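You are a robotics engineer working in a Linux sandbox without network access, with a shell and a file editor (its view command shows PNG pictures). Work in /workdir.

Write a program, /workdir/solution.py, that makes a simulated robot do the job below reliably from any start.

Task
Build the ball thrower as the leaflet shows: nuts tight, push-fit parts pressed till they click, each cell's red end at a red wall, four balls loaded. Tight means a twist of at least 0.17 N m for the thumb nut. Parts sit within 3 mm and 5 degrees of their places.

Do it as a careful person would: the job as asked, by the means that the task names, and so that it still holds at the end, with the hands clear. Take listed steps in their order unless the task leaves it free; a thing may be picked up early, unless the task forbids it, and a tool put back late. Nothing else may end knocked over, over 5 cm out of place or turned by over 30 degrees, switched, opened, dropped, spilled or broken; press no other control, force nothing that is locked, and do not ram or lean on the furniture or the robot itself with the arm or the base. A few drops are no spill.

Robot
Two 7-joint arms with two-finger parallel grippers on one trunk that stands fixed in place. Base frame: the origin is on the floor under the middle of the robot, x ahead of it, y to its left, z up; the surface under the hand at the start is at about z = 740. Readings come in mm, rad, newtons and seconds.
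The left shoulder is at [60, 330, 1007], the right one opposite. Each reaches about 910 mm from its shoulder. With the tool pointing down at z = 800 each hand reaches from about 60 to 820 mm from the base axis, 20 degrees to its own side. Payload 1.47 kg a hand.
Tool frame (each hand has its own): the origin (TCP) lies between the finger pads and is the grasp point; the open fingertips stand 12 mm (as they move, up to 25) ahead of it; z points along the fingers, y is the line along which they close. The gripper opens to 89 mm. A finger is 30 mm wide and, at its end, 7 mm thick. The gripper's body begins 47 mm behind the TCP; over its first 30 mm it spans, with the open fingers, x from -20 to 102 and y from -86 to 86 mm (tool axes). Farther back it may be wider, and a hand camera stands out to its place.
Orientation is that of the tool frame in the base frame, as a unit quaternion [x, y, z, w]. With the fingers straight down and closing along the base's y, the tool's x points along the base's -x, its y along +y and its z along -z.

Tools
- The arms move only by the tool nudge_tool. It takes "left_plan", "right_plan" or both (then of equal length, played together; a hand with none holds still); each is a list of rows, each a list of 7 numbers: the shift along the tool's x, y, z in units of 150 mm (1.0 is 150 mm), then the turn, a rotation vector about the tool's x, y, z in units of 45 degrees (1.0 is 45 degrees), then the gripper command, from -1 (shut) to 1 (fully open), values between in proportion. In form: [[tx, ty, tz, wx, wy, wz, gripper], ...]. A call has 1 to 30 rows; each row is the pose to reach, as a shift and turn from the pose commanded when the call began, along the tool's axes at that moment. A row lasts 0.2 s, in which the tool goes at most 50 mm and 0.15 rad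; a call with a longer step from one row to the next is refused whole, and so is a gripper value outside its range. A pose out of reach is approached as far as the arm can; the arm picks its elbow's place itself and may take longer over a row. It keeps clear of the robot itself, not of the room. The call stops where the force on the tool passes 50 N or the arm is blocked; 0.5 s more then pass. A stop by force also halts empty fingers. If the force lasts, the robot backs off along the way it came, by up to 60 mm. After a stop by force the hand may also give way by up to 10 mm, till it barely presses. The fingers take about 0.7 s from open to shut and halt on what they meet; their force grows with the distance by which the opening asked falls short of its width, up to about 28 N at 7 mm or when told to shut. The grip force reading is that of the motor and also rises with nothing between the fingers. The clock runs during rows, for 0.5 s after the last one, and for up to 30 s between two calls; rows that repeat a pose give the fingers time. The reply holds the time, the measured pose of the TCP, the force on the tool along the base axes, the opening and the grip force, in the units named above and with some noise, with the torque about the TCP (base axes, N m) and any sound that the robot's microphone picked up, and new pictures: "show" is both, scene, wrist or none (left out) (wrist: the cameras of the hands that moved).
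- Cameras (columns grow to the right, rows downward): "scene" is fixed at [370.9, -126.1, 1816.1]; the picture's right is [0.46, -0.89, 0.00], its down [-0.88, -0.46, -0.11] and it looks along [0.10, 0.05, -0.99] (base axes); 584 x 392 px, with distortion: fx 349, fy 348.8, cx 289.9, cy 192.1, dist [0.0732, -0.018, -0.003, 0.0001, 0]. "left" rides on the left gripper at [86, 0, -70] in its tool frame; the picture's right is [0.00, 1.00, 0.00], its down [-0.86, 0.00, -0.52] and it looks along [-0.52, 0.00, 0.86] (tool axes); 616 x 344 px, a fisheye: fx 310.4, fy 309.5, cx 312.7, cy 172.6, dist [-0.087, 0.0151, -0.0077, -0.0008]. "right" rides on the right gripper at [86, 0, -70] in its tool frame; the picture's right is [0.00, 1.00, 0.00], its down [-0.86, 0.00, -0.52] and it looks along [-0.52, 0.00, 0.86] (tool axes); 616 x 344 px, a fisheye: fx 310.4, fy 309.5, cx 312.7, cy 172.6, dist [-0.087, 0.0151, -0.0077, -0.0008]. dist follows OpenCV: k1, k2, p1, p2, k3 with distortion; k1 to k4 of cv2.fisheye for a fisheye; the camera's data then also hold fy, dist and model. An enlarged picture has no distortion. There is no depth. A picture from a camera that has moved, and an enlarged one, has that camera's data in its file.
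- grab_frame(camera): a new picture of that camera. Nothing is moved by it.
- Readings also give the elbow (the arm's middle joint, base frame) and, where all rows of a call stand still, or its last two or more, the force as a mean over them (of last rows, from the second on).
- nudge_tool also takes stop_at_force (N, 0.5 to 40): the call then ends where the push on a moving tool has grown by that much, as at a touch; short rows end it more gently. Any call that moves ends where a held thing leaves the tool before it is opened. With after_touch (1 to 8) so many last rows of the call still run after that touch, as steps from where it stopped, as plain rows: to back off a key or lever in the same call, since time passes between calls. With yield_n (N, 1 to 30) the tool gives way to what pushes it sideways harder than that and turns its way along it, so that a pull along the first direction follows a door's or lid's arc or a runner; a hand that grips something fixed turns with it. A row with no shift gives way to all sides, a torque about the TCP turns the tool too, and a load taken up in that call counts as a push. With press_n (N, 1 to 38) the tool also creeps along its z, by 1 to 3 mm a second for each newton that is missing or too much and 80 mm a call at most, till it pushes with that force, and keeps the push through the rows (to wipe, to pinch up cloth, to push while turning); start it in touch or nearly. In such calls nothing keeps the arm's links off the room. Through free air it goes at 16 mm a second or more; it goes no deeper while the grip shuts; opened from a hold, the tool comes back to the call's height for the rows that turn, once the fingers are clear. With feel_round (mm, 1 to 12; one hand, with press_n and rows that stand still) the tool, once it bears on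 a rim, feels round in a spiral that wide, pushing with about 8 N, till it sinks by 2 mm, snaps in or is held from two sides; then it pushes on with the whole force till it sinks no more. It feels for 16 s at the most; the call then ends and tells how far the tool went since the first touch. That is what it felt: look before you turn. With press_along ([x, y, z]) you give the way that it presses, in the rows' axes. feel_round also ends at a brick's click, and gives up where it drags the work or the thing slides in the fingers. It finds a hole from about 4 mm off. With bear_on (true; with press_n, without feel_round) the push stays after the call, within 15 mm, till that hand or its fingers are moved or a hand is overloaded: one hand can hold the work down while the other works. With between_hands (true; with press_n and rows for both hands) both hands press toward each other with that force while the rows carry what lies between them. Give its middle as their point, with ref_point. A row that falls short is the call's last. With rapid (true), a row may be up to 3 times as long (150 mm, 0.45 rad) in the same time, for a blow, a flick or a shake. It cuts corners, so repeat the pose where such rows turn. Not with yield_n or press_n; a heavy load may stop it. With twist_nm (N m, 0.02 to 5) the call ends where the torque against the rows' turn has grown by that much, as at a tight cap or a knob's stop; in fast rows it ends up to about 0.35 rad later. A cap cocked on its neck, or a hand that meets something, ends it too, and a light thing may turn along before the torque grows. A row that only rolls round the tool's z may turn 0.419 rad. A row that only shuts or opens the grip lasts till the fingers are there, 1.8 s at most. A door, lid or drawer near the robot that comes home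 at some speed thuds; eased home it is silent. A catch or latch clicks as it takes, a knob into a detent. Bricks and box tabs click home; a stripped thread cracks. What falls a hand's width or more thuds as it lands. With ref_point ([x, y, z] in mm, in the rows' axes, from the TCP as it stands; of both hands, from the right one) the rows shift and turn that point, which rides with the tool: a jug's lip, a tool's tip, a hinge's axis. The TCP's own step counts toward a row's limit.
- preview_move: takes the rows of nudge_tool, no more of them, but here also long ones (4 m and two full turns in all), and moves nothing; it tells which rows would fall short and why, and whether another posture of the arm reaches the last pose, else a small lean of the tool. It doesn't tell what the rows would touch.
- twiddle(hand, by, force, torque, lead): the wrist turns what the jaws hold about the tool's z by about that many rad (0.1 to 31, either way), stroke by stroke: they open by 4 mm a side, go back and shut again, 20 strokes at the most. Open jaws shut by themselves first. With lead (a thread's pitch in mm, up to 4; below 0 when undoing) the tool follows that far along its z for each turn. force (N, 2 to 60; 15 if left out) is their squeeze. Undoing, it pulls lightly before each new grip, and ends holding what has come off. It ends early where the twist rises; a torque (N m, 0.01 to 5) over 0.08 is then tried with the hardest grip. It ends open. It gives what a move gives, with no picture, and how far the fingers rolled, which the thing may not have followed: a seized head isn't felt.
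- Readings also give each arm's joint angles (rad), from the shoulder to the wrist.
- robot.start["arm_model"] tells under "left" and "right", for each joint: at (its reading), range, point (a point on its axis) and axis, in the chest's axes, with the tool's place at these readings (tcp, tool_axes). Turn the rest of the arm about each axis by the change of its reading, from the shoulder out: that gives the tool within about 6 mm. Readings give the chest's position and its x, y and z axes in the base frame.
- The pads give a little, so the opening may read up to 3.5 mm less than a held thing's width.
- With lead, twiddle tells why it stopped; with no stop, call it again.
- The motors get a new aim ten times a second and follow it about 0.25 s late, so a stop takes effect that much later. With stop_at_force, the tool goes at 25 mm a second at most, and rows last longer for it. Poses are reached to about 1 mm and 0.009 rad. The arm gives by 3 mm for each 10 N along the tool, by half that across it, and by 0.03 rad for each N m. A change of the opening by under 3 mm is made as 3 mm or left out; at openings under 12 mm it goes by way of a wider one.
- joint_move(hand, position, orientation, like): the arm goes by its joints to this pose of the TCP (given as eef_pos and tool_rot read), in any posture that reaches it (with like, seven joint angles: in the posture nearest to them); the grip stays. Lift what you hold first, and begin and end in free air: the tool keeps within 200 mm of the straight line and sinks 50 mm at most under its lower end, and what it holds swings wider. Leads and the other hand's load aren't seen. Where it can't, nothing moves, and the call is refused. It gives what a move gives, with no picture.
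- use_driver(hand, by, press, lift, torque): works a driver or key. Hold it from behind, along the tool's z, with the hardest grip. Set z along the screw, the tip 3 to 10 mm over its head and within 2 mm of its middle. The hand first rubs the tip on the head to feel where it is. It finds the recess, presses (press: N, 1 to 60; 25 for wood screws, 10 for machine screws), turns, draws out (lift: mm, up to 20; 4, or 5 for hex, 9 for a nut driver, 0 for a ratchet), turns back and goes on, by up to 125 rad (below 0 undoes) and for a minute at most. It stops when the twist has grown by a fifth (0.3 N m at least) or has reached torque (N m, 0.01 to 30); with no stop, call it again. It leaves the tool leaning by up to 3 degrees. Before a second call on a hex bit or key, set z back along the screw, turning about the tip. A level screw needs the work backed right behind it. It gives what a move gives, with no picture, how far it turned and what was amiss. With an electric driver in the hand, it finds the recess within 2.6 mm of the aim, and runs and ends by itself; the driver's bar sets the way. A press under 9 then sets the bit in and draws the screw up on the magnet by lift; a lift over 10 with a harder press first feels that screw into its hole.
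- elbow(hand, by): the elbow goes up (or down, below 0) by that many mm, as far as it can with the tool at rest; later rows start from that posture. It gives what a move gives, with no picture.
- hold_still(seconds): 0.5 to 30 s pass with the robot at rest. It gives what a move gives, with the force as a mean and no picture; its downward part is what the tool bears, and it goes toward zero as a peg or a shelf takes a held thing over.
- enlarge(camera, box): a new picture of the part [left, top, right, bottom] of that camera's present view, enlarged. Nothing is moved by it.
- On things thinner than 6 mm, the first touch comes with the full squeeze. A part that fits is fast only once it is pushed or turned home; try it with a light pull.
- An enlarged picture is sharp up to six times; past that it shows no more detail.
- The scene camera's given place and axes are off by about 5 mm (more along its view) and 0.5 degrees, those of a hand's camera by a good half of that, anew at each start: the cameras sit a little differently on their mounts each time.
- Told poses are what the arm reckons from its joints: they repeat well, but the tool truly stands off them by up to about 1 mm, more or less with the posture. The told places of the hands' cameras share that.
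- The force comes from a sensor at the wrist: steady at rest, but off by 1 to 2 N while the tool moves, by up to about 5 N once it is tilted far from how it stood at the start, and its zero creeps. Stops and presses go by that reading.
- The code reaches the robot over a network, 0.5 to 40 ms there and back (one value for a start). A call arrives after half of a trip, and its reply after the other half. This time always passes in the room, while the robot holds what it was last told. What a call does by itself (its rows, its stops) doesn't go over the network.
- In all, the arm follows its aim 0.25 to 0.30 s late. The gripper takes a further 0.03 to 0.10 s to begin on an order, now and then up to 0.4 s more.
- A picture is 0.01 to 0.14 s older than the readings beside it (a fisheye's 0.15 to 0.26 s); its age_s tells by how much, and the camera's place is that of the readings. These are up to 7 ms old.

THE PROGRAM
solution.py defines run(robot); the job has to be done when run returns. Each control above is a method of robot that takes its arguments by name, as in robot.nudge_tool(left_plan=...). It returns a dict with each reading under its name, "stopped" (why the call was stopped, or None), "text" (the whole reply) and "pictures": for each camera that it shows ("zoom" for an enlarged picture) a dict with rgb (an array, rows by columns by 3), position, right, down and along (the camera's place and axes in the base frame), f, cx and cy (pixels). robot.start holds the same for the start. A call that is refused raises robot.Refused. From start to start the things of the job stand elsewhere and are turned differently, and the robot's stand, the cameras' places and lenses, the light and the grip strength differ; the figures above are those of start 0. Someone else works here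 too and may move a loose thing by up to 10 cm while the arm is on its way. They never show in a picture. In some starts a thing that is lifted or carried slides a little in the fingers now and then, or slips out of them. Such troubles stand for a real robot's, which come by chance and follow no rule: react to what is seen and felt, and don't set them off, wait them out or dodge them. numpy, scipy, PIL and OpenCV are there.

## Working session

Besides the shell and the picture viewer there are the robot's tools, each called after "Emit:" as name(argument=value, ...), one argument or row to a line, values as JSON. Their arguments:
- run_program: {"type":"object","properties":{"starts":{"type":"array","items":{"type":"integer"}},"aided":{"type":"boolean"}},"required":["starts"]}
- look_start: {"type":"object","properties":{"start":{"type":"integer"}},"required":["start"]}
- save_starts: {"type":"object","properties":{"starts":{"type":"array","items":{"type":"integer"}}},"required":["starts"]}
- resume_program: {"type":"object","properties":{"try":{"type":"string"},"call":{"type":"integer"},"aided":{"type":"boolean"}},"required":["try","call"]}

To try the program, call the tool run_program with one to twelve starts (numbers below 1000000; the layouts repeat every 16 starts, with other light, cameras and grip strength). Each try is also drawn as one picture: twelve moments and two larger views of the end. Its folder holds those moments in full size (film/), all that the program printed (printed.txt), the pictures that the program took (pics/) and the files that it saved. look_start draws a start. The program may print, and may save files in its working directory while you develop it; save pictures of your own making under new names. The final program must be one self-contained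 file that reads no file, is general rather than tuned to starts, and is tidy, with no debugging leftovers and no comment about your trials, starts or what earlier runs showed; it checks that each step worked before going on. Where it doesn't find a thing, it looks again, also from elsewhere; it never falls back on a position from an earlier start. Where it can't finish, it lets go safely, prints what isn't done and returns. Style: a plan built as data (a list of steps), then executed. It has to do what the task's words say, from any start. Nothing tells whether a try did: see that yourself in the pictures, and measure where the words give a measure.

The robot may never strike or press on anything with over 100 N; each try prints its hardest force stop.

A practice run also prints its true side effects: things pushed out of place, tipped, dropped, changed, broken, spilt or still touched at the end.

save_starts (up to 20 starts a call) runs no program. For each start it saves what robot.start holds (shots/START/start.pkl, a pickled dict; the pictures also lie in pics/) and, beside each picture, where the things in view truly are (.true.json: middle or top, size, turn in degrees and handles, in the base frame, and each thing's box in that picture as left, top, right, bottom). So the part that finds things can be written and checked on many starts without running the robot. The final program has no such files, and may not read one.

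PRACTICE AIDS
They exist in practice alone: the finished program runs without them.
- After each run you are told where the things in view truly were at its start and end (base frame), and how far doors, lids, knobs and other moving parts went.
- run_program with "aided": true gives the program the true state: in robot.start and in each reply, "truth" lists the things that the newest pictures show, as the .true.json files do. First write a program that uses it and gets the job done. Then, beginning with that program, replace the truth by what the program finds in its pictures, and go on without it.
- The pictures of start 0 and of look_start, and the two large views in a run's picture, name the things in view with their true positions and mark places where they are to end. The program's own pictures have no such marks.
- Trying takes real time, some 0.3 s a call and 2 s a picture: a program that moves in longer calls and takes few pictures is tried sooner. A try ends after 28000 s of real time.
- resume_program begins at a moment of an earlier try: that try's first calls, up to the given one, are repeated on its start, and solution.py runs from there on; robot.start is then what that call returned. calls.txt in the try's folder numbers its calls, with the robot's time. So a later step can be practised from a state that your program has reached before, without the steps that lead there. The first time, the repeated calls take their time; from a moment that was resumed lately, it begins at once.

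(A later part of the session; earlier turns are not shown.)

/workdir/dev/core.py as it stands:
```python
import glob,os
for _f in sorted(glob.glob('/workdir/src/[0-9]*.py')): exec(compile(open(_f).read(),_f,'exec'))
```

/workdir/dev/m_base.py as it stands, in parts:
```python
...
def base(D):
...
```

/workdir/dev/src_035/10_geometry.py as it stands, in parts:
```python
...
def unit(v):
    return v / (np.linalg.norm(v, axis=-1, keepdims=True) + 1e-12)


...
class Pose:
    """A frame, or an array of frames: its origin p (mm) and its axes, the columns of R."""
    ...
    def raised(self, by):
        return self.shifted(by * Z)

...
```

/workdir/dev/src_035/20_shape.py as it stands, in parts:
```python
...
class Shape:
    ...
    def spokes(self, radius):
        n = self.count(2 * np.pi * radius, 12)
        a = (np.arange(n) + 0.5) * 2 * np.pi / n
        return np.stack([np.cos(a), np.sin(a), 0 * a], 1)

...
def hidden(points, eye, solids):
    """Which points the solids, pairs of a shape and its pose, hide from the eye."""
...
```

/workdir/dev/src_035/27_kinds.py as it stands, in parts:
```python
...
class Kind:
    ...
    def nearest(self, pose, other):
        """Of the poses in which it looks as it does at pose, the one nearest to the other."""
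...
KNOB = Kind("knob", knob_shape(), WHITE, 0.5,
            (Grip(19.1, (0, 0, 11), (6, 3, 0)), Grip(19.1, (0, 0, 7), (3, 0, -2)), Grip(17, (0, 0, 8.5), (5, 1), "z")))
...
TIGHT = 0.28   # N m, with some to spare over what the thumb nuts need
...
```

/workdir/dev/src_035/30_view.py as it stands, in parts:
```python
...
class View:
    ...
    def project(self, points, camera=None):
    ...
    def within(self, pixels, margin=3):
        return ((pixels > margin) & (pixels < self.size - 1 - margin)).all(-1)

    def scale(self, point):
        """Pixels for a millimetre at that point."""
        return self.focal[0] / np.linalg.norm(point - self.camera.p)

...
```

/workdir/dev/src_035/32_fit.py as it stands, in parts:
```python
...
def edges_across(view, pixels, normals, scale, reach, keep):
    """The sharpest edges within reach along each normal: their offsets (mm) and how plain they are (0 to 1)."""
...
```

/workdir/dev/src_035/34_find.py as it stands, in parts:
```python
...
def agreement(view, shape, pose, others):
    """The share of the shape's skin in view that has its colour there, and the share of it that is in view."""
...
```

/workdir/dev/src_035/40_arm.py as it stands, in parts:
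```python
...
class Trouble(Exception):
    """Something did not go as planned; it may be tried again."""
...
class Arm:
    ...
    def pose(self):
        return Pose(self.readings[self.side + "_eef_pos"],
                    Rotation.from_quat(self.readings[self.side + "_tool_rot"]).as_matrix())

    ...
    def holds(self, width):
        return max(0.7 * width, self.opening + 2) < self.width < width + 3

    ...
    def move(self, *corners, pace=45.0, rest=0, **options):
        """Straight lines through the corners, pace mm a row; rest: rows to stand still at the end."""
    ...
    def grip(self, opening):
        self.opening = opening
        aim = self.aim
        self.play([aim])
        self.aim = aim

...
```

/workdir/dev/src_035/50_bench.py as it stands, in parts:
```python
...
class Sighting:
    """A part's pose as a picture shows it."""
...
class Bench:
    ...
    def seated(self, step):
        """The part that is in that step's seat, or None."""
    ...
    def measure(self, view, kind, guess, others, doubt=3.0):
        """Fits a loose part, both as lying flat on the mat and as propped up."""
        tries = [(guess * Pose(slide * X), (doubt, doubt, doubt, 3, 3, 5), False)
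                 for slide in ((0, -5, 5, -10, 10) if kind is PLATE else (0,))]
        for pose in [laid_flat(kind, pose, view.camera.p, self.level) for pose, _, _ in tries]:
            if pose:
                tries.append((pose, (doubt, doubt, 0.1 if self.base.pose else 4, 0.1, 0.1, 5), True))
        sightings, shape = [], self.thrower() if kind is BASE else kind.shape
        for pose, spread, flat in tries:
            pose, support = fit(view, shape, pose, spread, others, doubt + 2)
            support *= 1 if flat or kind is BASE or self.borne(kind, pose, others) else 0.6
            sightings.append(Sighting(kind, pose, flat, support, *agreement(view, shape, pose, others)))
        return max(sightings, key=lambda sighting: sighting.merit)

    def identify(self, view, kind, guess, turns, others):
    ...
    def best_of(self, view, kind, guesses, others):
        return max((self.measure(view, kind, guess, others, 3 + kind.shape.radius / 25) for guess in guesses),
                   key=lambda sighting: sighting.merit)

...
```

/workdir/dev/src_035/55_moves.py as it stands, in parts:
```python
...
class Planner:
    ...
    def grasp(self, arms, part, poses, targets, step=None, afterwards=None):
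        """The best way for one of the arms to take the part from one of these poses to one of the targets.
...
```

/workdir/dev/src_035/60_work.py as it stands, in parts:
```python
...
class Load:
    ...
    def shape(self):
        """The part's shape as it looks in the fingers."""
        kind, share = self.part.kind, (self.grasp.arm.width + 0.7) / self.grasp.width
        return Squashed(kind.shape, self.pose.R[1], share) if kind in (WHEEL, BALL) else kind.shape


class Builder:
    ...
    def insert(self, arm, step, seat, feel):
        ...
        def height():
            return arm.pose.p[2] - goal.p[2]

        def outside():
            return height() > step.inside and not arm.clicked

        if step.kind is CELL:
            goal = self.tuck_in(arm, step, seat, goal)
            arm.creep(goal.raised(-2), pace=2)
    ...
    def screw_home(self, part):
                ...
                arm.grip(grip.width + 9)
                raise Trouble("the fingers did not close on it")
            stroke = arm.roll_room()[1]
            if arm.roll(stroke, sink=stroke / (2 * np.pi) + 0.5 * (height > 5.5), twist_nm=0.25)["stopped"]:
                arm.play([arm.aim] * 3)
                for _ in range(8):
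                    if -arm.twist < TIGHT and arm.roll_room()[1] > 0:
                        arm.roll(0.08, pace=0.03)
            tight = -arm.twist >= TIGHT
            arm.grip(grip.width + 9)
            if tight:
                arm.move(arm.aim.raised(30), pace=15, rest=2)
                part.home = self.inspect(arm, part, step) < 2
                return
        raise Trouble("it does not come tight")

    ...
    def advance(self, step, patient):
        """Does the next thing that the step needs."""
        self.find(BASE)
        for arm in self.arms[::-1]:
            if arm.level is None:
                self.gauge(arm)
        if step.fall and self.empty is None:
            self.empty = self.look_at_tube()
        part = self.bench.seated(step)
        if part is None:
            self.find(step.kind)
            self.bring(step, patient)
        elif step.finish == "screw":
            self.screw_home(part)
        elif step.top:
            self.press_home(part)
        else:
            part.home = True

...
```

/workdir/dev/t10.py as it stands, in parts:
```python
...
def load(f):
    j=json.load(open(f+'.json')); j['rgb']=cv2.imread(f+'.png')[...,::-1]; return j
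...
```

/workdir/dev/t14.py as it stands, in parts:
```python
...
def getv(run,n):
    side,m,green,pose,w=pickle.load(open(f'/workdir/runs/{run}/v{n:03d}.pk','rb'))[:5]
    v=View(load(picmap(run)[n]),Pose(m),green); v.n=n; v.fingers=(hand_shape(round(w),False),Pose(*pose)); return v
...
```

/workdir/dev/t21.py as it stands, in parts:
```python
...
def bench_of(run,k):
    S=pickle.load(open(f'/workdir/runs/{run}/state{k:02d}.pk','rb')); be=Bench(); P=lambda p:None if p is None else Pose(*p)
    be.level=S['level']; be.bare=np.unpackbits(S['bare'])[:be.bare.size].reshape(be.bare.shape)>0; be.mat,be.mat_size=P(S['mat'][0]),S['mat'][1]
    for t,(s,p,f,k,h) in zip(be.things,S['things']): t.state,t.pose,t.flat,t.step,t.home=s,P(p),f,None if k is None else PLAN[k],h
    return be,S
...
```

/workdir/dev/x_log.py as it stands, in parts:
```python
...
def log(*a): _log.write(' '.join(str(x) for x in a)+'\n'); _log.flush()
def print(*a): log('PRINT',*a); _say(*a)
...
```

```bash
cd /workdir && cat src/40_arm.py; grep -n "def knob_shape" -A14 src/25_parts.py; grep -n "def spokes" -B2 -A10 src/20_shape.py; grep -n "def hidden\|def hides\|def blocked\|def clearance" -A12 src/20_shape.py
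```

```text
# ---------------------------------------------------------------- the arms

FULL_OPENING = 88.8
CAMERA = Pose((86, 0, -70), turn(Y, -31.13) @ turn(Z, 90))


class Trouble(Exception):
    """Something did not go as planned; it may be tried again."""


class DeadEnd(Exception):
    """The job cannot be finished."""


def down(yaw=0.0, pitch=0.0):
    """The tool pointing down: at yaw 0 its camera is on the robot's side; a pitch below 0 leans the fingers away."""
    return turn(Z, yaw) @ np.diag([-1.0, 1.0, -1.0]) @ turn(Y, pitch)


def lean_and_yaw(R):
    """Splits a tool's orientation into its lean from straight down (a rotation vector) and its yaw."""
    lean = unit(np.cross(-Z, R[:, 2])) * np.radians(angle_between(-Z, R[:, 2]))
    upright = Rotation.from_rotvec(-lean).as_matrix() @ R
    return lean, float(np.degrees(np.arctan2(-upright[1, 0], -upright[0, 0])))


class Arm:
    """One arm with its gripper and camera. aim is the pose that it was last told to keep."""

    def __init__(self, robot, side, readings):
        self.robot, self.side, self.readings = robot, side, readings
        self.sign = 1 if side == "left" else -1
        self.model = {key: np.array(value) for key, value in readings["arm_model"][side].items()}
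        self.chest = Pose(readings["chest position"], np.transpose(readings["chest axes"]))
        self.shoulder = self.chest(self.model["point"][0])
        # The hand waits at rest. It comes and goes by the gate, so that the elbow never swings out to the side.
        self.rest = Pose(self.shoulder + (190, 25 * self.sign, 0), down(45 * self.sign))
        self.gate = Pose(self.shoulder + (420, -20 * self.sign, 0), self.rest.R)
        self.aim, self.opening = self.pose, min(self.width, FULL_OPENING)
        self.mount, self.calibrated, self.lens = Pose(), False, View(readings["pictures"][side])
        self.green = self.lens.mat
        self.clicked = False
        self.level = None   # the mat's height as this arm has felt it

    @property
    def pose(self):
        return Pose(self.readings[self.side + "_eef_pos"],
                    Rotation.from_quat(self.readings[self.side + "_tool_rot"]).as_matrix())

    @property
    def width(self):
        return self.readings[self.side + "_grip_width"]

    @property
    def angles(self):
        return self.readings[self.side + "_joint angles"]

    @property
    def twist(self):
        """The torque about the tool's z."""
        return float(self.readings[self.side + "_moment"] @ self.pose.R[:, 2])

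    def call(self, name, **arguments):
        try:
            reply = getattr(self.robot, name)(**arguments)
        except self.robot.Refused as refusal:
            raise Trouble(f"the {self.side} arm refused: {refusal}") from None
        self.readings.update(reply)
        for line in reply["text"].splitlines():
            if line.startswith("heard") and ("snap" in line or "pop" in line):
                self.clicked = line.rfind("snap") > line.rfind("pop")
            if "crack" in line or "leant" in line:
                print("Mind:", line)
        return reply

    def is_at(self, pose):
        off, askew = pose.gap(self.pose)
        return off < 6 and askew < 3

    def holds(self, width):
        return max(0.7 * width, self.opening + 2) < self.width < width + 3

    def posture(self, tool):
        """The wrist's wind (0 to 360), bend and distance from the shoulder, and how far the elbow is behind that."""
        along = tool.R[..., 2]
        heel = forearm = tool.p - 247 * along - self.shoulder
        for _ in range(3):
            out = unit(forearm - along * dot(forearm, along)[..., None])
            wrist = heel - 76 * out
            stretch = np.linalg.norm(wrist, axis=-1, keepdims=True)
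            dip = np.arccos(np.minimum(1, (351.2 ** 2 + stretch ** 2 - 297.6 ** 2) / (2 * 351.2 * stretch))) + 0.22
            forearm = np.cos(dip) * wrist + np.sin(dip) * stretch * unit(wrist * wrist[..., 2:] - Z * stretch ** 2)
        wind = np.degrees(np.arctan2(dot(out, tool.R[..., 1]), -dot(out, tool.R[..., 0])))
        behind = 351.2 * np.cos(np.arcsin(wrist[..., 2:] / stretch) - dip + 0.22)[..., 0] - np.hypot(wrist[..., 0], wrist[..., 1])
        return (-self.sign * wind) % 360, angle_between(forearm, along), stretch[..., 0], behind

    def strain(self, tool):
        """How awkward these poses are for the arm; infinite where they are out of reach."""
        wind, bend, stretch, behind = self.posture(tool)
        possible = (230 < stretch) & (stretch < 636) & (14 < bend) & (bend < 165) & (8 < wind) & (wind < 345)
        off_other = np.linalg.norm((tool.p - 200 * tool.R[..., 2] - self.rest.p * (1, -1, 1))[..., :2], axis=-1)
        near_limits = np.maximum([(stretch - 620) / 10, (25 - bend) / 10, (35 - wind) / 8, (behind - 10) / 8,
                                  (300 - off_other) / 20], 0).sum(0)
        return np.where(possible & (off_other > 230), stretch / 300 + abs(wind - 70) / 150 + near_limits, np.inf)

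    def upright_angles(self, tool):
        """The joint angles that reach that pose with the elbow straight above the line from shoulder to wrist."""
        way, goal = tool.p - self.shoulder, self.chest.inverse() * tool
        angles = np.array([-self.sign * np.arctan2(way[1], way[0]), 0.3, 0, 1.7, 0, 1.2,
                           np.radians(self.posture(tool)[0]) - np.pi])
        for _ in range(25):
            link, points, axes = Pose(), [], []
            for point, axis, angle in zip(self.model["point"], self.model["axis"], angles - self.model["at"]):
                points.append(link(point))
                axes.append(link.R @ axis)
                link = link * Pose().changed(np.r_[0, 0, 0, axis * angle], point)
            tcp = link * Pose(self.model["tcp"], self.model["tool_axes"].T)
            miss = np.r_[(goal.p - tcp.p) / 300, Rotation.from_matrix(goal.R @ tcp.R.T).as_rotvec()]
            slopes = np.hstack([np.cross(axes, tcp.p - points) / 300, axes]).T * [1, 1, 0, 1, 1, 1, 1]
            angles += np.clip(slopes.T @ np.linalg.solve(slopes @ slopes.T + 0.003 * np.eye(6), miss), -0.3, 0.3)
        return angles

    def swing(self, goal):
        """Goes by the joints, which also sets the elbow upright again."""
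        self.call("joint_move", hand=self.side, position=goal.p.tolist(), like=self.upright_angles(goal).tolist(),
                  orientation=Rotation.from_matrix(goal.R).as_quat().tolist())
        self.aim = self.pose

    def play(self, poses, **options):
        """One call of nudge_tool through these poses."""
        back, grip = self.aim.inverse(), float(np.clip(2 * self.opening / FULL_OPENING - 1, -1, 1))
        rows = [[*(back(pose.p) / 150), *(Rotation.from_matrix(back.R @ pose.R).as_rotvec() * 4 / np.pi), grip]
                for pose in poses]
        reply = self.call("nudge_tool", **{self.side + "_plan": np.array(rows).tolist()}, **options)
        if reply["stopped"] or "press_n" in options or not self.is_at(poses[-1]):
            self.aim = self.pose
        else:
            self.aim = poses[-1].blend(self.pose, 0.4)
        return reply

    def move(self, *corners, pace=45.0, rest=0, **options):
        """Straight lines through the corners, pace mm a row; rest: rows to stand still at the end."""
        ahead = [*corners, *corners[-1:] * rest]
        while ahead:
            poses = list(in_steps([self.aim, *ahead], pace, 8))[1:]
            count = next((k for k, pose in enumerate(poses[:30]) if self.aim.gap(pose)[1] > 165), 30)
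            reply = self.play(poses[:count], **options)
            ahead = [] if reply["stopped"] else poses[count:]
        return reply

    def go(self, *corners, **options):
        """A move through free air, which has to arrive."""
        reply = self.move(*corners, **options)
        if not reply["stopped"] and not self.is_at(corners[-1]):
            reply = self.move(corners[-1], pace=10, rest=2)
        if reply["stopped"] or not self.is_at(corners[-1]):
            raise Trouble(f"the {self.side} hand did not arrive ({reply['stopped'] or 'out of reach'})")

    def creep(self, *corners, pace=3.0, force=4.0):
        """A slow move, reckoned from where the tool truly is, that ends at a touch. Tells whether there was one."""
        self.aim = self.pose
        return bool(self.move(*corners, pace=pace, stop_at_force=force)["stopped"])

    def press(self, force, feel=0):
        """Pushes straight down; the tool gives way sideways, or else feels round that far for a way in."""
        way = {"feel_round": feel} if feel else {"yield_n": 1.5}
        self.play([self.aim] * 7, press_n=force, press_along=(self.aim.R.T @ -Z).tolist(), **way)

    def sweep(self, start, goal):
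        """Corners from one pose to another that turn the wrist the way round that stays within its range."""
        (lean0, yaw0), (lean1, yaw1) = lean_and_yaw(start.R), lean_and_yaw(goal.R)
        wound = np.degrees(self.angles[6]) + 180
        change = self.sign * (self.posture(goal)[0] - wound)
        change += wrap(yaw1 - yaw0 - change)
        count = int(abs(change) / 60) + 1
        return [Pose(start.p + share * (goal.p - start.p),
                     Rotation.from_rotvec(lean0 + share * (lean1 - lean0)).as_matrix() @ down(yaw0 + share * change))
                for share in np.arange(1, count + 1) / count]

    def roll_room(self):
        """How far (rad) the wrist can still roll backward and forward."""
        wound = -self.sign * self.angles[6]
        return -2.8 - wound, 2.8 - wound

    def roll(self, angle, sink=0.0, pace=0.41, **options):
        """Rolls the tool about its z (rad) while it sinks along it."""
        count = int(abs(angle) / pace) + 1
        shares = np.arange(1, count + 1) / count
        return self.play([self.aim * Pose(share * sink * Z, turn(Z, np.degrees(share * angle))) for share in shares],
                         **options)

    def grip(self, opening):
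        self.opening = opening
        aim = self.aim
        self.play([aim])
        self.aim = aim

    @property
    def fingers(self):
        return hand_shape(round(self.width), False), self.pose

    def calibrate(self, view):
        """Finds the open fingers in a picture, which tells where the camera truly sits."""
        view.camera = view.told
        tool = view.told * CAMERA.inverse()
        seen, support = fit(view, hand_shape(FULL_OPENING, False), tool, (3, 3, 3, 0.3, 0.3, 0.3), reach=9, axes=tool.R)
        if support > 0.4:
            self.mount, self.calibrated = Pose((tool.p - seen.p) @ view.told.R), True
        view.camera = view.told * self.mount

    def look(self):
        view = View(self.call("grab_frame", camera=self.side)["pictures"][self.side], self.mount, self.green)
        self.green = view.mat
        return view

    def look_at(self, points):
        """An enlarged picture that holds these points."""
        pixels = self.lens.project(points, self.pose * CAMERA * self.mount)
        pixels = np.clip(pixels, 0, self.lens.size)
        size = np.clip(np.ptp(pixels, axis=0), 90, 300)
        low = np.clip((pixels.min(0) + pixels.max(0) - size) / 2, 0, self.lens.size - size)
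        reply = self.call("enlarge", camera=self.side, box=[int(edge) for edge in (*low, *(low + size))])
        return View(reply["pictures"]["zoom"], self.mount, self.green)


75:def knob_shape():
76-    return Shape(1.2).lathe([(9.55, 0), (9.55, 15.9), (8.4, 17)], WHITE).circle(3.3, 0).done()
77-
78-
79-def servo_shape():
80-    s = Shape(1.2).box(-11.5, 11.5, -6, 6, 0, 22, BLUE)
81-    s.box(-16, -11.5, -6, 6, 16, 17.8, BLUE).box(11.5, 16, -6, 6, 16, 17.8, BLUE)
82-    s.lathe([(5.8, 22), (5.8, 26.2)], BLUE, (-5.5, 0)).lathe([(3.5, 26.2), (3.5, 30.7)], WHITE, (-5.5, 0))
83-    return s.box(-2.5, 18.5, -2.5, 2.5, 29.2, 30.6, WHITE, "t").done()
84-
85-
86-def feeder_shape():
87-    s = Shape(2.5).box(-15, 15, -15, 15, 0, 36.5, ORANGE, "sb").box(-25, 25, -28, 24.8, 36.5, 39, ORANGE)
88-    s.box(-25, -21.6, -18, 24.8, 39, 83.4, ORANGE, "ts").box(21.6, 25, -18, 24.8, 39, 83.4, ORANGE, "ts")
89-    s.box(-21.6, 21.6, 21.8, 24.8, 39, 50.2, ORANGE, "t").box(-21.6, 21.6, 21.8, 24.8, 64, 83.4, ORANGE, "tb")
24-        return self
25-
26:    def spokes(self, radius):
27-        n = self.count(2 * np.pi * radius, 12)
28-        a = (np.arange(n) + 0.5) * 2 * np.pi / n
29-        return np.stack([np.cos(a), np.sin(a), 0 * a], 1)
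30-
31-    def circle(self, radius, z, at=(0, 0)):
32-        out = self.spokes(radius)
33-        self.edges.append(np.hstack([out * radius + [*at, z], np.cross(Z, out)]))
34-        return self
35-
36-    def cover(self, points, normals, colour):
119:    def hides(self, points, eye, play=0.15):
120-        """Which of the points (in the shape's frame) it hides from the eye."""
121-        q, way = points[:, None], (eye - points)[:, None] + 1e-9
122-        a, b = (self.boxes[:, 0] + play - q) / way, (self.boxes[:, 1] - play - q) / way
123-        gone = (np.maximum(np.minimum(a, b).max(-1), 0) < np.minimum(np.maximum(a, b).min(-1), 1)).any(1)
124-        x, y, z0, z1, radius, bore, clear = self.tubes.T
125-        a, b = (z0 + play / 3 - q[..., 2]) / way[..., 2], (z1 - play / 3 - q[..., 2]) / way[..., 2]
126-        first, last = np.maximum(np.minimum(a, b), 0), np.minimum(np.maximum(a, b), 1)
127-        dx, dy, wx, wy = q[..., 0] - x, q[..., 1] - y, way[..., 0], way[..., 1]
128-        closest = np.clip(-(dx * wx + dy * wy) / (wx * wx + wy * wy), first, last)
129-        least, r0, r1 = (np.hypot(dx + t * wx, dy + t * wy) for t in (closest, first, last))
130-        return gone | ((first < last) & (least < radius - play) & (np.maximum(r0, r1) > bore + play) & (clear == 0)).any(1)
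131-
--
160:    def hides(self, points, eye):
161-        return hidden(points, eye, self.members)
162-
163-    def outline(self, eye):
164-        found = []
165-        for shape, pose in self.members:
166-            points, tangents, real = shape.outline(pose.inverse()(eye))
167-            found.append((pose(points), tangents @ pose.R.T, real))
168-        return [np.concatenate(each) for each in zip(*found)]
169-
170-
171-class Squashed:
172-    """A soft shape as it looks when it is squashed to a share of its width along one direction."""
--
181:    def hides(self, points, eye):
182-        return self.shape.hides(self.restored(points), self.restored(eye))
183-
184-    def outline(self, eye):
185-        points, tangents, real = self.shape.outline(self.restored(eye))
186-        return (points - self.middle) @ self.scale + self.middle, unit(tangents @ self.scale), real
187-
188-
189:def hidden(points, eye, solids):
190-    """Which points the solids, pairs of a shape and its pose, hide from the eye."""
191-    gone = np.zeros(len(points), bool)
192-    for shape, pose in solids:
193-        back = pose.inverse()
194-        gone[~gone] = shape.hides(back(points[~gone]), back(eye))
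195-    return gone
196-
197-
198:def clearance(points, solids, enough=8.0):
199-    """The least distance from the points to the solids."""
200-    least = enough
201-    for shape, pose in solids:
202-        local = pose.inverse()(points)
203-        near = local[((local > shape.low - least) & (local < shape.high + least)).all(1)]
204-        if len(near):
205-            least = min(least, shape.distance(near).min())
206-    return least
207-
208-
```

```bash
cd /workdir && cat src/34_find.py | tail -60 && python3 - <<'E'
import re
p='src/50_bench.py'; s=open(p).read()
old="""            sightings.append(Sighting(kind, pose, flat, support, *agreement(view, shape, pose, others)))
        return max(sightings, key=lambda sighting: sighting.merit)
"""
new="""            pose = knob_way_up(view, pose, others) if kind is KNOB else pose
            sightings.append(Sighting(kind, pose, flat, support, *agreement(view, shape, pose, others)))
        return max(sightings, key=lambda sighting: sighting.merit)
"""
assert old in s
open(p,'w').write(s.replace(old,new))
p='src/34_find.py'; s=open(p).read().rstrip('\n')
s+='''


def knob_way_up(view, pose, others):
    """The knob's outline is much the same either way up: the end in view is its bottom if the socket's rim shows there."""
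    facing = unit(view.camera.p - pose(KNOB.shape.middle)) @ pose.R[:, 2]
    bottom_in_view, out = pose if facing < 0 else pose * KNOB.reversal, KNOB.shape.spokes(4)
    rim = bottom_in_view(3.8 * out)
    pixels = view.project(rim)
    if abs(facing) < 0.3 or not view.within(pixels).all() or hidden(rim, view.camera.p, others).any():
        return pose
    _, plain = edges_across(view, pixels, unit(view.project(bottom_in_view(3.9 * out)) - pixels), view.scale(pose.p), 1.2, 1)
    return bottom_in_view if np.median(plain) > 0.4 else bottom_in_view * KNOB.reversal


'''
open(p,'w').write(s)
E
tail -25 src/34_find.py; cat dev/t28.py; cat dev/t21.py; cat dev/t14.py
```

```text
            off = view.off_edges(points, tangents[way] @ axes) / (view.scale(p[0, 0]) * radius * (0.015 + 0.04 * stride))
            merit += 3 * most * np.exp(-0.5 * off ** 2).mean(-1)
        kept = np.argsort(-merit.max(1))[:keep]
        kept = kept, merit.argmax(1)[kept]
        R, p, shares = R[kept][:, None], p[kept][:, None], (gain / np.where(colours == ANY, 0.15, 1).mean(1)[way])[kept]
    found = []
    for share, R, p in zip(shares, R[:, 0], p[:, 0]):
        pose = Pose(p - R @ kind.coloured, R)
        if all(np.any(np.greater(kind.nearest(other, pose).gap(pose), (5, 15))) for _, other in found):
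            found.append((share, pose))
    return found


def on_sight(view, spot, R, anchors, heights):
    """Poses turned by R whose origins are at these heights, and whose anchors appear where the spot does."""
    eye, anchors = view.camera.p, (R @ anchors[..., None])[..., 0]
    return Pose(eye + np.outer((heights + anchors[:, 2] - eye[2]) / (spot - eye)[2], spot - eye) - anchors, R)


def flat_poses(view, gains, kind, spot, turns, levels):
    """Poses that explain the colours round a spot, for a part that lies in one of these turns on one of the levels."""
    lying = Pose.stack([resting(kind.shape, turn(Z, yaw) @ R, spot, level) for R in turns for level in levels
                        for yaw in range(0, 360 if kind.period or abs(R[2, 2]) < 0.9 else 1, 15)]) * Pose(kind.coloured)
    chance, anchors = np.random.default_rng(0), kind.shape.points[kind.shape.colours == kind.colour] - kind.coloured
    lying = lying[np.arange(max(150, 25 * len(lying.p))) % len(lying.p)]
    poses = on_sight(view, spot, lying.R, chance.choice(anchors, len(lying.p)), lying.p[:, 2])
    rounds = ((0, 1, 15 * len(turns) + 15), (0.7, 30, 30), (0.5, 30, 20), (0.3, 30, 15), (0.2, 30, 12), (0.1, 30, 12), (0.05, 30, 12))
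    return evolve(view, gains, kind, poses, rounds, False)


def loose_poses(view, gains, kind, spot, low, high, count=4000):
    """Poses that explain the colours and edges round a spot, for a part that leans any way between two heights."""
    chance, skin = np.random.default_rng(0), kind.shape.points[kind.shape.colours == kind.colour] - kind.coloured
    anchors = chance.choice(skin, count) * chance.random((count, 1))
    poses = on_sight(view, spot, Rotation.random(count, 0).as_matrix(), anchors, chance.uniform(low, high, count))
    rounds = ((1, 1, 600), (1, 10, 300), (0.8, 10, 150), (0.7, 15, 80), (0.5, 20, 50), (0.4, 30, 30), (0.3, 30, 20),
              (0.2, 30, 15), (0.1, 30, 15), (0.1, 30, 15))
    return evolve(view, gains, kind, poses, rounds, True)


def agreement(view, shape, pose, others):
    """The share of the shape's skin in view that has its colour there, and the share of it that is in view."""
    some = slice(None, None, np.sum(shape.colours != ANY) // 1200 + 1)
    points, coloured = pose(shape.points[some]), shape.colours[some] != ANY
    weight = np.maximum((shape.normals[some] @ pose.R.T * unit(view.camera.p - points)).sum(1) - 0.15, 0)
    weight[weight > 0] *= ~hidden(points[weight > 0], view.camera.p, [(shape, pose)])
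    shown = weight * view.within(view.project(points))
    shown[shown > 0] *= ~hidden(points[shown > 0], view.camera.p, others)
    gains = view.sample(view.gains, points, shape.colours[some])
    return (float(shown @ (coloured * (gains + 1) / 2) / (shown @ coloured + 1e-9)),
            float(min(shown.sum() / (weight.sum() + 1e-9), shown @ coloured / (weight @ coloured + 1e-9))))


def greenness(view, middle, others):
    """How green the picture is where a ball with that middle would show, be it through the tube's haze."""
    points = middle + BALL.shape.points[BALL.shape.normals @ unit(view.camera.p - middle) > 0.7]
    points = points[view.within(view.project(points)) & ~hidden(points, view.camera.p, others)]
    return -float(np.median(view.sample(view.tones[..., :2].sum(-1), points))) if len(points) else np.nan


    shown[shown > 0] *= ~hidden(points[shown > 0], view.camera.p, others)
    gains = view.sample(view.gains, points, shape.colours[some])
    return (float(shown @ (coloured * (gains + 1) / 2) / (shown @ coloured + 1e-9)),
            float(min(shown.sum() / (weight.sum() + 1e-9), shown @ coloured / (weight @ coloured + 1e-9))))


def greenness(view, middle, others):
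    """How green the picture is where a ball with that middle would show, be it through the tube's haze."""
    points = middle + BALL.shape.points[BALL.shape.normals @ unit(view.camera.p - middle) > 0.7]
    points = points[view.within(view.project(points)) & ~hidden(points, view.camera.p, others)]
    return -float(np.median(view.sample(view.tones[..., :2].sum(-1), points))) if len(points) else np.nan


def knob_way_up(view, pose, others):
    """The knob's outline is much the same either way up: the end in view is its bottom if the socket's rim shows there."""
    facing = unit(view.camera.p - pose(KNOB.shape.middle)) @ pose.R[:, 2]
    bottom_in_view, out = pose if facing < 0 else pose * KNOB.reversal, KNOB.shape.spokes(4)
    rim = bottom_in_view(3.8 * out)
    pixels = view.project(rim)
    if abs(facing) < 0.3 or not view.within(pixels).all() or hidden(rim, view.camera.p, others).any():
        return pose
    _, plain = edges_across(view, pixels, unit(view.project(bottom_in_view(3.9 * out)) - pixels), view.scale(pose.p), 1.2, 1)
    return bottom_in_view if np.median(plain) > 0.4 else bottom_in_view * KNOB.reversal


# replays: (a) loose benchmark through identify; (b) surveys through discover
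import os; SRC=os.environ.get('SRC')
exec(open('/workdir/dev/t26.py').read())
if SRC:
    for _f in sorted(glob.glob(SRC+'/[0-9]*.py')): exec(compile(open(_f).read(),_f,'exec'))
    KK={k.name:k for k in KINDS}
def loose_test():
    ok={}; t=time.time()
    for run,n,kind,be,v,others,gains,spot,P,sup in prepare():
        g=resting(kind.shape,kind.upright,spot,be.level); g=g.shifted(spot+8*Z-g(kind.coloured))
        b=be.identify(v,kind,g,rests(kind),others); good=b.support>0.88*sup
        ok.setdefault(kind.name,[]).append(good)
        if not good: print(run,n,kind.name,sup,round(b.support,2),b.likely,b.pose.p-P,b.pose.R[2])
    print(' '.join(f'{k.split()[-1]} {sum(v)}/{len(v)}' for k,v in ok.items()),'all',sum(map(sum,ok.values())),'/',sum(map(len,ok.values())),f'{(time.time()-t):.0f}s')
class Replay:
    def __init__(s,run,zooms,view): s.run,s.zooms,s.fingers,s.view=run,zooms,view.fingers,view; s.n=0
    def look_at(s,points):
        s.n+=1; want=unit(points.mean(0)-s.view.camera.p)
        if not s.zooms: return s.view
        n=max(s.zooms,key=lambda n:np.array(json.load(open(picmap(s.run)[n]+'.json'))['along'])@want); v=getv(s.run,n)
        return v if v.within(v.project(points.mean(0)),100) else s.view
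def survey_test(run,V=os.environ.get("V")):
    be0,S=bench_of(run,0); be=Bench(); pm=picmap(run); ns=[n for n in pm if n<=S['calls']]; t=time.time(); looks=0
    for n in ns:
        if pm[n].endswith('zoom'): continue
        v=getv(run,n); be.note_mat(v); zs=list(itertools.takewhile(lambda m:pm[m].endswith('zoom'),[m for m in ns if m>n]))
        if zs: arm=Replay(run,zs,v); be.discover(arm,v,False); looks+=arm.n
    bad=[]
    for a in be0.those('loose'):
        c=[a.kind.nearest(b.pose,a.pose).gap(a.pose) for b in be.those('loose',kind=a.kind)]
        if not c or min(c)[0]>4 or min(c)[1]>6: bad.append((a.kind.name,np.round(min(c)) if c else None))
    print(run,'zooms',looks,'of',len([n for n in ns if pm[n].endswith('zoom')]),'bad',bad,f'{time.time()-t:.0f}s',flush=True)
if sys.argv[0].endswith('t28.py'):
    if sys.argv[1]=='loose': loose_test()
    else:
        for run in sys.argv[1:]: survey_test(run)
exec(open('/workdir/dev/t14.py').read())
import re
def bench_of(run,k):
    S=pickle.load(open(f'/workdir/runs/{run}/state{k:02d}.pk','rb')); be=Bench(); P=lambda p:None if p is None else Pose(*p)
    be.level=S['level']; be.bare=np.unpackbits(S['bare'])[:be.bare.size].reshape(be.bare.shape)>0; be.mat,be.mat_size=P(S['mat'][0]),S['mat'][1]
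    for t,(s,p,f,k,h) in zip(be.things,S['things']): t.state,t.pose,t.flat,t.step,t.home=s,P(p),f,None if k is None else PLAN[k],h
    return be,S
def getv2(run,n,S):
    v=getv(run,n); side=pickle.load(open(f'/workdir/runs/{run}/v{n:03d}.pk','rb'))[0]
    v.side=side; return v
def base_views(run):
    k=None; out=[]
    for l in open(f'/workdir/runs/{run}/log.txt'):
        m=re.match(r'=== (\d+)',l)
        if m: k=int(m[1])
        m=re.match(r' +#(\d+) base .*dz (\S+)',l)
        if m: out.append((k,int(m[1]),float(m[2])))
    return out
if sys.argv[0].endswith('t21.py'):
  for run in sys.argv[1:]:
    for k,n,dz in base_views(run):
        if abs(dz)<1.3 or not os.path.exists(f'/workdir/runs/{run}/state{k+1:02d}.pk'): continue
        be,S=bench_of(run,k+1); v=getv(run,n); part=next(t for t in be.things if t.step is PLAN[k])
        th=be.thrower(part); others=[v.fingers,part.solid,(part.kind.shape,part.pose.raised(PLAN[k].entry+9))]; out=[]; f=np.array(PLAN[k].place)
        for sz in (2,0.5,0.1):
            for d in (2,7):
                p,s=fit(v,th,be.base.pose,(d,d,sz,.2,.2,d/3),others,2*d); q=be.base.pose.inverse()(p(f))-f
                out.append(f'[{q[0]:5.1f}{q[1]:5.1f}{q[2]:5.1f}] {s:.2f}')
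        print(run[4:],k,n,f'{dz:4.1f}',*out)
__name__='x'; exec(open('/workdir/dev/t10.py').read())
import glob,os
@functools.lru_cache(None)
def picmap(run):
    num=lambda f:int(''.join(c for c in os.path.basename(f).split('_')[0] if c.isdigit()))
    vs=sorted(num(f) for f in glob.glob(f'/workdir/runs/{run}/v*.pk')); ps=sorted((f[:-4] for f in glob.glob(f'/workdir/runs/{run}/pics/*.png') if num(f)>0),key=num)
    if len(ps)==len(vs)+1: ps=ps[1:]
    if len(vs)!=len(ps): print('picture count differs',len(vs),len(ps))
    return dict(zip(vs,ps))
def getv(run,n):
    side,m,green,pose,w=pickle.load(open(f'/workdir/runs/{run}/v{n:03d}.pk','rb'))[:5]
    v=View(load(picmap(run)[n]),Pose(m),green); v.n=n; v.fingers=(hand_shape(round(w),False),Pose(*pose)); return v
def wides(run): return [n for n,f in picmap(run).items() if not f.endswith('zoom')]
def draw(v,things,occ=(),k=1):
    im=cv2.resize((255*(v.rgb/255.)**0.65).astype(np.uint8),None,fx=k,fy=k,interpolation=cv2.INTER_CUBIC)
    for (sh,po),col in zip(things,[(255,0,255),(0,255,255),(255,255,0)]*9):
        P,T=edge_points(v,sh,po,[t for t in things if t[1] is not po]+list(occ),3000)
        for q in v.project(po(P)): cv2.circle(im,tuple((((q+.5)*k-.5)*16).astype(int)),13,col,-1,cv2.LINE_AA,4)
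    return im[::-1,::-1,::-1]
def gm(v,c): return np.repeat(((v.gains[c]+1)*127).astype(np.uint8)[...,None],3,2)[::-1,::-1]
```

```bash
cd /workdir && python3 - <<'E'
p='src/60_work.py'; s=open(p).read()
old="""        def outside():
            return height() > step.inside and not arm.clicked
"""
new="""        def outside():
            if not (arm.clicked or arm.holds(self.load.grasp.width)):
                raise Trouble("it has slipped in the fingers")
            return height() > step.inside and not arm.clicked
"""
assert old in s
open(p,'w').write(s.replace(old,new))
E
grep -h -B2 "slipped in the fingers" runs/0[23]*/log.txt | cut -c1-220 | head -120; cat dev/x_log.py | head -80
```

```text
      pressed to [-3.95 -1.73 18.09 -0.51  3.25 -0.78]
  inserted False clicked False off [-3.95 -1.73 18.09 -0.51  3.25 -0.78]
PRINT front cell: it has slipped in the fingers
--
      pressed to [-0.92 -1.09 15.4   0.39  0.11  0.36]
  inserted False clicked False off [-0.92 -1.09 15.4   0.39  0.11  0.36]
PRINT front cell: it has slipped in the fingers
import pickle, time, base64, os, json
_log=open('log.txt','w'); _say=print
def log(*a): _log.write(' '.join(str(x) for x in a)+'\n'); _log.flush()
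def print(*a): log('PRINT',*a); _say(*a)
np.set_printoptions(precision=2, suppress=True, linewidth=200)
def rel(a,b):
    return np.r_[b.inverse()(a.p),np.degrees(Rotation.from_matrix(b.R.T@a.R).as_rotvec())]
CALLS=[0]; NOW=[0.]; VERBOSE=False
def wrapm(cls,name,after=None,before=None):
    old=getattr(cls,name)
    def new(self,*a,**k):
        if before: before(self,*a,**k)
        t=time.process_time(); r=old(self,*a,**k)
        if after: after(self,r,time.process_time()-t,*a,**k)
        return r
    setattr(cls,name,new)
def _called(self,r,t,name,**a):
    CALLS[0]+=1; NOW[0]=r.get('time_s',NOW[0])
    if name not in('grab_frame','enlarge'):
        extra={k:v for k,v in a.items() if not k.endswith('_plan') and k not in('press_along','like','position','orientation')}
        lines=[l for l in r['text'].split('\n') if not l.startswith(('left_','right_','time_s','chest')) and 'joints allow' not in l]
        if self.side=='left' and r['left_elbow'][1]>345: lines.append(f"ELBOW {np.array(r['left_elbow'])} j1 {self.angles[0]}")
        if extra or r['stopped'] or VERBOSE or lines: log(f"     #{CALLS[0]} [{r['time_s']:.1f}] {name.replace('nudge_tool','')} {extra} p {self.pose.p} F {np.array(r[self.side+'_wrist_force'])} M {np.array(r[self.side+'_moment'])} w {self.width} |",' / '.join(lines).replace('the force on the tool changed by as much as was asked; the commanded pose now lies on the row\'s line, as far along as the tool got','touch')[:300])
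wrapm(Arm,'call',_called)
def _tag(self,v,t,*a): v.n=CALLS[0]; pickle.dump((self.side,self.mount.p,self.green,(self.pose.p,self.pose.R),self.width),open(f'v{v.n:03d}.pk','wb'))
wrapm(Arm,'look',_tag); wrapm(Arm,'look_at',_tag)
def overlay(name,v,things,occ=()):
    im=(255*(v.rgb/255.)**0.65).astype(np.uint8).copy()
    for (sh,po),col in zip(things,[(255,0,255),(0,255,255),(255,255,0)]*9):
        P,T=edge_points(v,sh,po,[t for t in things if t[1] is not po]+list(occ),3000)
        for q in v.project(po(P)): cv2.circle(im,tuple((q*16).astype(int)),13,col,-1,cv2.LINE_AA,4)
    cv2.imwrite(name+'.jpg',im[::-1,::-1,::-1])
def kit(b,p): return b.base.pose.inverse()(p) if b.base.pose else p
def _ident(self,s,t,view,kind,guess,turns,others):
    log(f'   #{view.n} identify {kind.name} at {kit(self,s.pose.p)} up {s.pose.R[2]} sup {s.support:.2f} match {s.match:.2f} flat {s.flat} sure {s.sure} cpu {t:.1f}')
    overlay(f'o{view.n:03d}_{kind.name.split()[-1]}',view,[(kind.shape,s.pose)],others)
wrapm(Bench,'identify',_ident)
_fg=Bench.forget_gone
def _forget(self,view,f):
    before=self.those('loose'); _fg(self,view,f)
    for t in before:
        if t.state=='lost': log(f'   #{view.n} GONE',t.kind.name,kit(self,t.pose.p))
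Bench.forget_gone=_forget
wrapm(Bench,'discover',lambda self,r,t,arm,view,tumbled:log(f'  #{view.n} [{NOW[0]}] looked round {arm.side} eye {kit(self,view.camera.p)} missing',[k.name for k in self.missing()],f'cpu {t:.1f} level {self.level:.1f}'))
wrapm(Arm,'grip',None,lambda self,opening: opening>0 and abs(self.twist)>0.1 and log(f'  TWIST {-self.twist:.2f}'))
```

```bash
cd /workdir && export OMP_NUM_THREADS=1 && head -12 dev/t10.py && cat > dev/t37.py <<'E'
exec(open('/workdir/dev/t21.py').read())
for f in sorted(glob.glob('/workdir/runs/0[23]*/log.txt')):
    run=f.split('/')[-2]; k=0
    if not os.path.exists(f'/workdir/runs/{run}/state12.pk'): continue
    try: be,S=bench_of(run,12)
    except Exception as e: continue
    out=[]
    for l in open(f):
        m=re.match(r' +#(\d+) (located|identify) knob (?:at )?\[([^\]]*)\](?: up \[([^\]]*)\])?',l)
        if not m: continue
        n=int(m[1])
        try: v=getv(run,n)
        except Exception: continue
        ray=v.camera.R@np.r_[(v.size/2-v.centre)/v.focal,1]; p=v.camera.p+ray*(be.level+8.5-v.camera.p[2])/ray[2]
        if abs(p[2]-be.level-8.5)>1: continue
        a=be.best_of(v,KNOB,[Pose(p-8.5*Z)],[v.fingers]); b=be.best_of(v,KNOB,[Pose(p-8.5*Z)*KNOB.reversal],[v.fingers])
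        out.append(f'#{n} {a.pose.R[2,2]:.0f}/{b.pose.R[2,2]:.0f} {a.support:.2f}')
    print(run,*out,sep='  ',flush=True)
E
timeout 500 python3 dev/t37.py
```

```text
import sys,pickle,json,time
sys.path.insert(0,'/workdir/dev')
exec(open('/workdir/dev/core.py').read())
np.set_printoptions(precision=2,suppress=True,linewidth=200)
KN={'base':BASE,'plate':PLATE,'motor':MOTOR,'spacer':SPACER,'nut':NUT,'wheel':WHEEL,'cell':CELL,'board':BOARD,'knob':KNOB,'servo':SERVO,'feeder':FEEDER,'tube':TUBE,'ball':BALL}
LAY=[('base',0,0,0,0),('plate',170,35.5,10,90),('motor',-170,5.5,0,0),('motor',-230,5.5,0,0),('spacer',-170,-59,0,0),('spacer',-225,-59,0,0),('nut',-289,-54,0,0),('nut',-349,-54,0,0),
('wheel',245,155.5,0,0),('wheel',335,155.5,0,0),('cell',330,0.4,9.2,0),('cell',330,-54.6,9.2,0),('board',255,15.3,0,0),('knob',255,77.3,0,0),('servo',245,-54.6,0,0),('feeder',-175.3,84.5,0,0),('tube',-86.4,164,0,0)]+[('ball',x,y,20,0) for x in(-250,-320) for y in (85,155)]
def truth(i):
    T={}
    for c in ['scene','left','right']:
        for t in json.load(open(f'/workdir/shots/{i%16}/pics/000_{c}.true.json'))['things']: T.setdefault(t['name'],set()).add(tuple(t['centre']))
    b=np.array(list(T['thrower base'])[0]); b[2]=748
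023_start13  #410 1/1 0.55
025_start1  #17 1/1 0.19  #18 1/1 0.20  #19 1/1 0.14  #26 -1/-1 0.14  #27 1/1 0.17  #28 1/1 0.13  #38 1/1 0.12  #39 1/1 0.12  #40 1/1 0.04  #43 1/1 0.05  #44 1/1 0.00  #45 1/1 0.05  #50 1/1 0.02  #51 1/1 0.03  #52 1/1 0.05  #59 1/1 0.00  #60 1/1 0.00  #61 1/1 0.02  #66 1/1 0.08  #67 1/1 0.07  #68 1/1 0.10  #71 -1/-1 0.12  #72 1/1 0.13  #73 1/-1 0.10  #157 1/1 0.13  #163 1/1 0.45  #438 1/1 0.51  #441 1/1 0.50
025_start4  #15 -1/-1 0.15  #16 -1/-1 0.15  #17 1/1 0.15  #29 1/1 0.17  #30 1/1 0.15  #40 1/1 0.47  #379 1/1 0.48
026_start2  #17 1/1 0.03  #492 1/1 0.55  #525 1/1 0.16  #554 1/1 0.06  #555 1/1 0.06  #556 1/1 0.06  #574 1/1 0.14  #575 1/1 0.07  #576 1/1 0.07  #747 1/1 0.05  #748 1/1 0.02  #749 1/1 0.08  #779 1/1 0.09
026_start7  #32 1/1 0.45  #356 1/1 0.47  #419 1/1 0.04  #422 1/1 0.50  #777 1/1 0.56  #786 1/1 0.13  #791 -1/1 0.11  #796 1/1 0.20  #801 -1/1 0.12  #806 1/1 0.05  #811 1/-1 0.11  #816 1/1 0.06  #821 1/-1 0.11  #826 1/1 0.12  #831 1/-1 0.13  #836 1/1 0.06  #841 1/1 0.11  #846 1/1 0.12  #851 1/1 0.04
027_start3  #34 1/1 0.46  #474 1/1 0.56  #483 1/1 0.08  #490 1/1 0.61  #510 1/1 0.47  #522 -1/-1 0.22  #536 -1/-1 0.45  #580 -1/-1 0.43  #583 -1/-1 0.46  #588 -1/-1 0.47  #602 -1/-1 0.21
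027_start9  #15 1/1 0.07  #16 1/1 0.05  #17 1/1 0.06  #37 1/1 0.49
029_start11  #14 1/-1 0.05  #397 1/1 0.58
029_start8  #32 1/1 0.52  #400 1/1 0.57
031_start10  #19 1/1 0.01  #442 1/1 0.58
031_start15  #19 1/1 0.05  #369 1/1 0.52
031_start27  #16 1/-1 0.13  #423 1/1 0.54
032_start21  #36 1/1 0.49  #371 1/1 0.57
032_start22  #18 1/-1 0.18  #409 1/1 0.58
032_start28  #42 1/1 0.49  #410 1/1 0.57
032_start30  #36 1/1 0.48  #377 1/1 0.56
035_start176  #23 1/1 0.03  #389 1/1 0.59
035_start18  #19 1/1 0.09  #368 1/1 0.58
035_start19  #22 1/1 0.04  #377 1/1 0.45  #381 1/1 0.45  #394 -1/-1 0.19  #409 -1/-1 0.49  #449 -1/-1 0.55  #489 -1/-1 0.50
035_start23  #36 1/1 0.41  #577 1/1 0.56
035_start25  #18 1/1 0.01  #19 1/1 0.01  #20 1/1 0.01  #41 1/1 0.48  #433 1/1 0.54  #441 1/1 0.48  #445 1/1 0.53
```

```bash
cd /workdir && python3 - <<'E'
p='src/60_work.py'; s=open(p).read()
old="""            tight = -arm.twist >= TIGHT
            arm.grip(grip.width + 9)
            if tight:
                arm.move(arm.aim.raised(30), pace=15, rest=2)
"""
new="""            twist = -arm.twist
            arm.grip(grip.width + 9)
            if twist >= TIGHT:
                print(f"{step.name}: tightened with {twist:.2f} N m")
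                arm.move(arm.aim.raised(30), pace=15, rest=2)
"""
assert old in s
s=s.replace(old,new)
old="""        part = self.bench.seated(step)
        part.pose = part.kind.nearest(self.bench.base.pose * step.seat, part.pose)
"""
new="""        print(f"{step.name}: done")
        part = self.bench.seated(step)
        part.pose = part.kind.nearest(self.bench.base.pose * step.seat, part.pose)
"""
assert old in s
s=s.replace(old,new)
open(p,'w').write(s)
E
./build.sh; cp -r src dev/src_036; ls runs/035_start18 | grep -v "^[ov][0-9]" ; head -30 runs/035_start18/calls.txt | cut -c1-200; df -h /workdir | tail -1; free -m
nohup bash -c 'while true; do echo "$(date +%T) $(free -m | awk "/Mem/{print \$3}") $(ps -eo rss,args --sort=-rss | head -6 | tail -5 | awk "{printf \"%d \", \$1/1024}")"; sleep 30; done' > /tmp/mem.log 2>&1 &
```

```text
2230 solution.py
calls.txt
film
film.png
log.txt
pics
printed.txt
solution.py
state00.pk
state01.pk
state02.pk
state03.pk
state04.pk
state05.pk
state06.pk
state07.pk
state08.pk
state09.pk
state10.pk
state11.pk
state12.pk
state13.pk
state14.pk
state15.pk
state16.pk
state17.pk
state18.pk
state19.pk
1 1.7 s joint_move
2 1.8 s grab_frame
3 4.2 s joint_move
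4 4.3 s grab_frame
5 5.2 s joint_move
6 6.9 s joint_move
7 11.3 s nudge_tool
8 11.3 s grab_frame
9 12.8 s enlarge
10 14.2 s enlarge
11 17.0 s enlarge
12 19.6 s enlarge
13 20.8 s enlarge
14 21.1 s enlarge
15 21.9 s enlarge
16 23.1 s enlarge
17 24.0 s enlarge
18 24.8 s enlarge
19 25.4 s enlarge
20 26.3 s enlarge
21 26.6 s enlarge
22 30.8 s nudge_tool
23 31.3 s grab_frame
24 31.3 s enlarge
25 32.3 s enlarge
26 32.9 s enlarge
27 33.9 s enlarge
28 36.5 s joint_move
29 39.0 s joint_move
30 41.1 s joint_move
/dev/vda        252G  6.0G   76G   8% /
               total        used        free      shared  buff/cache   available
Mem:            3984         387        3382          13         450        3596
Swap:              0           0           0
```

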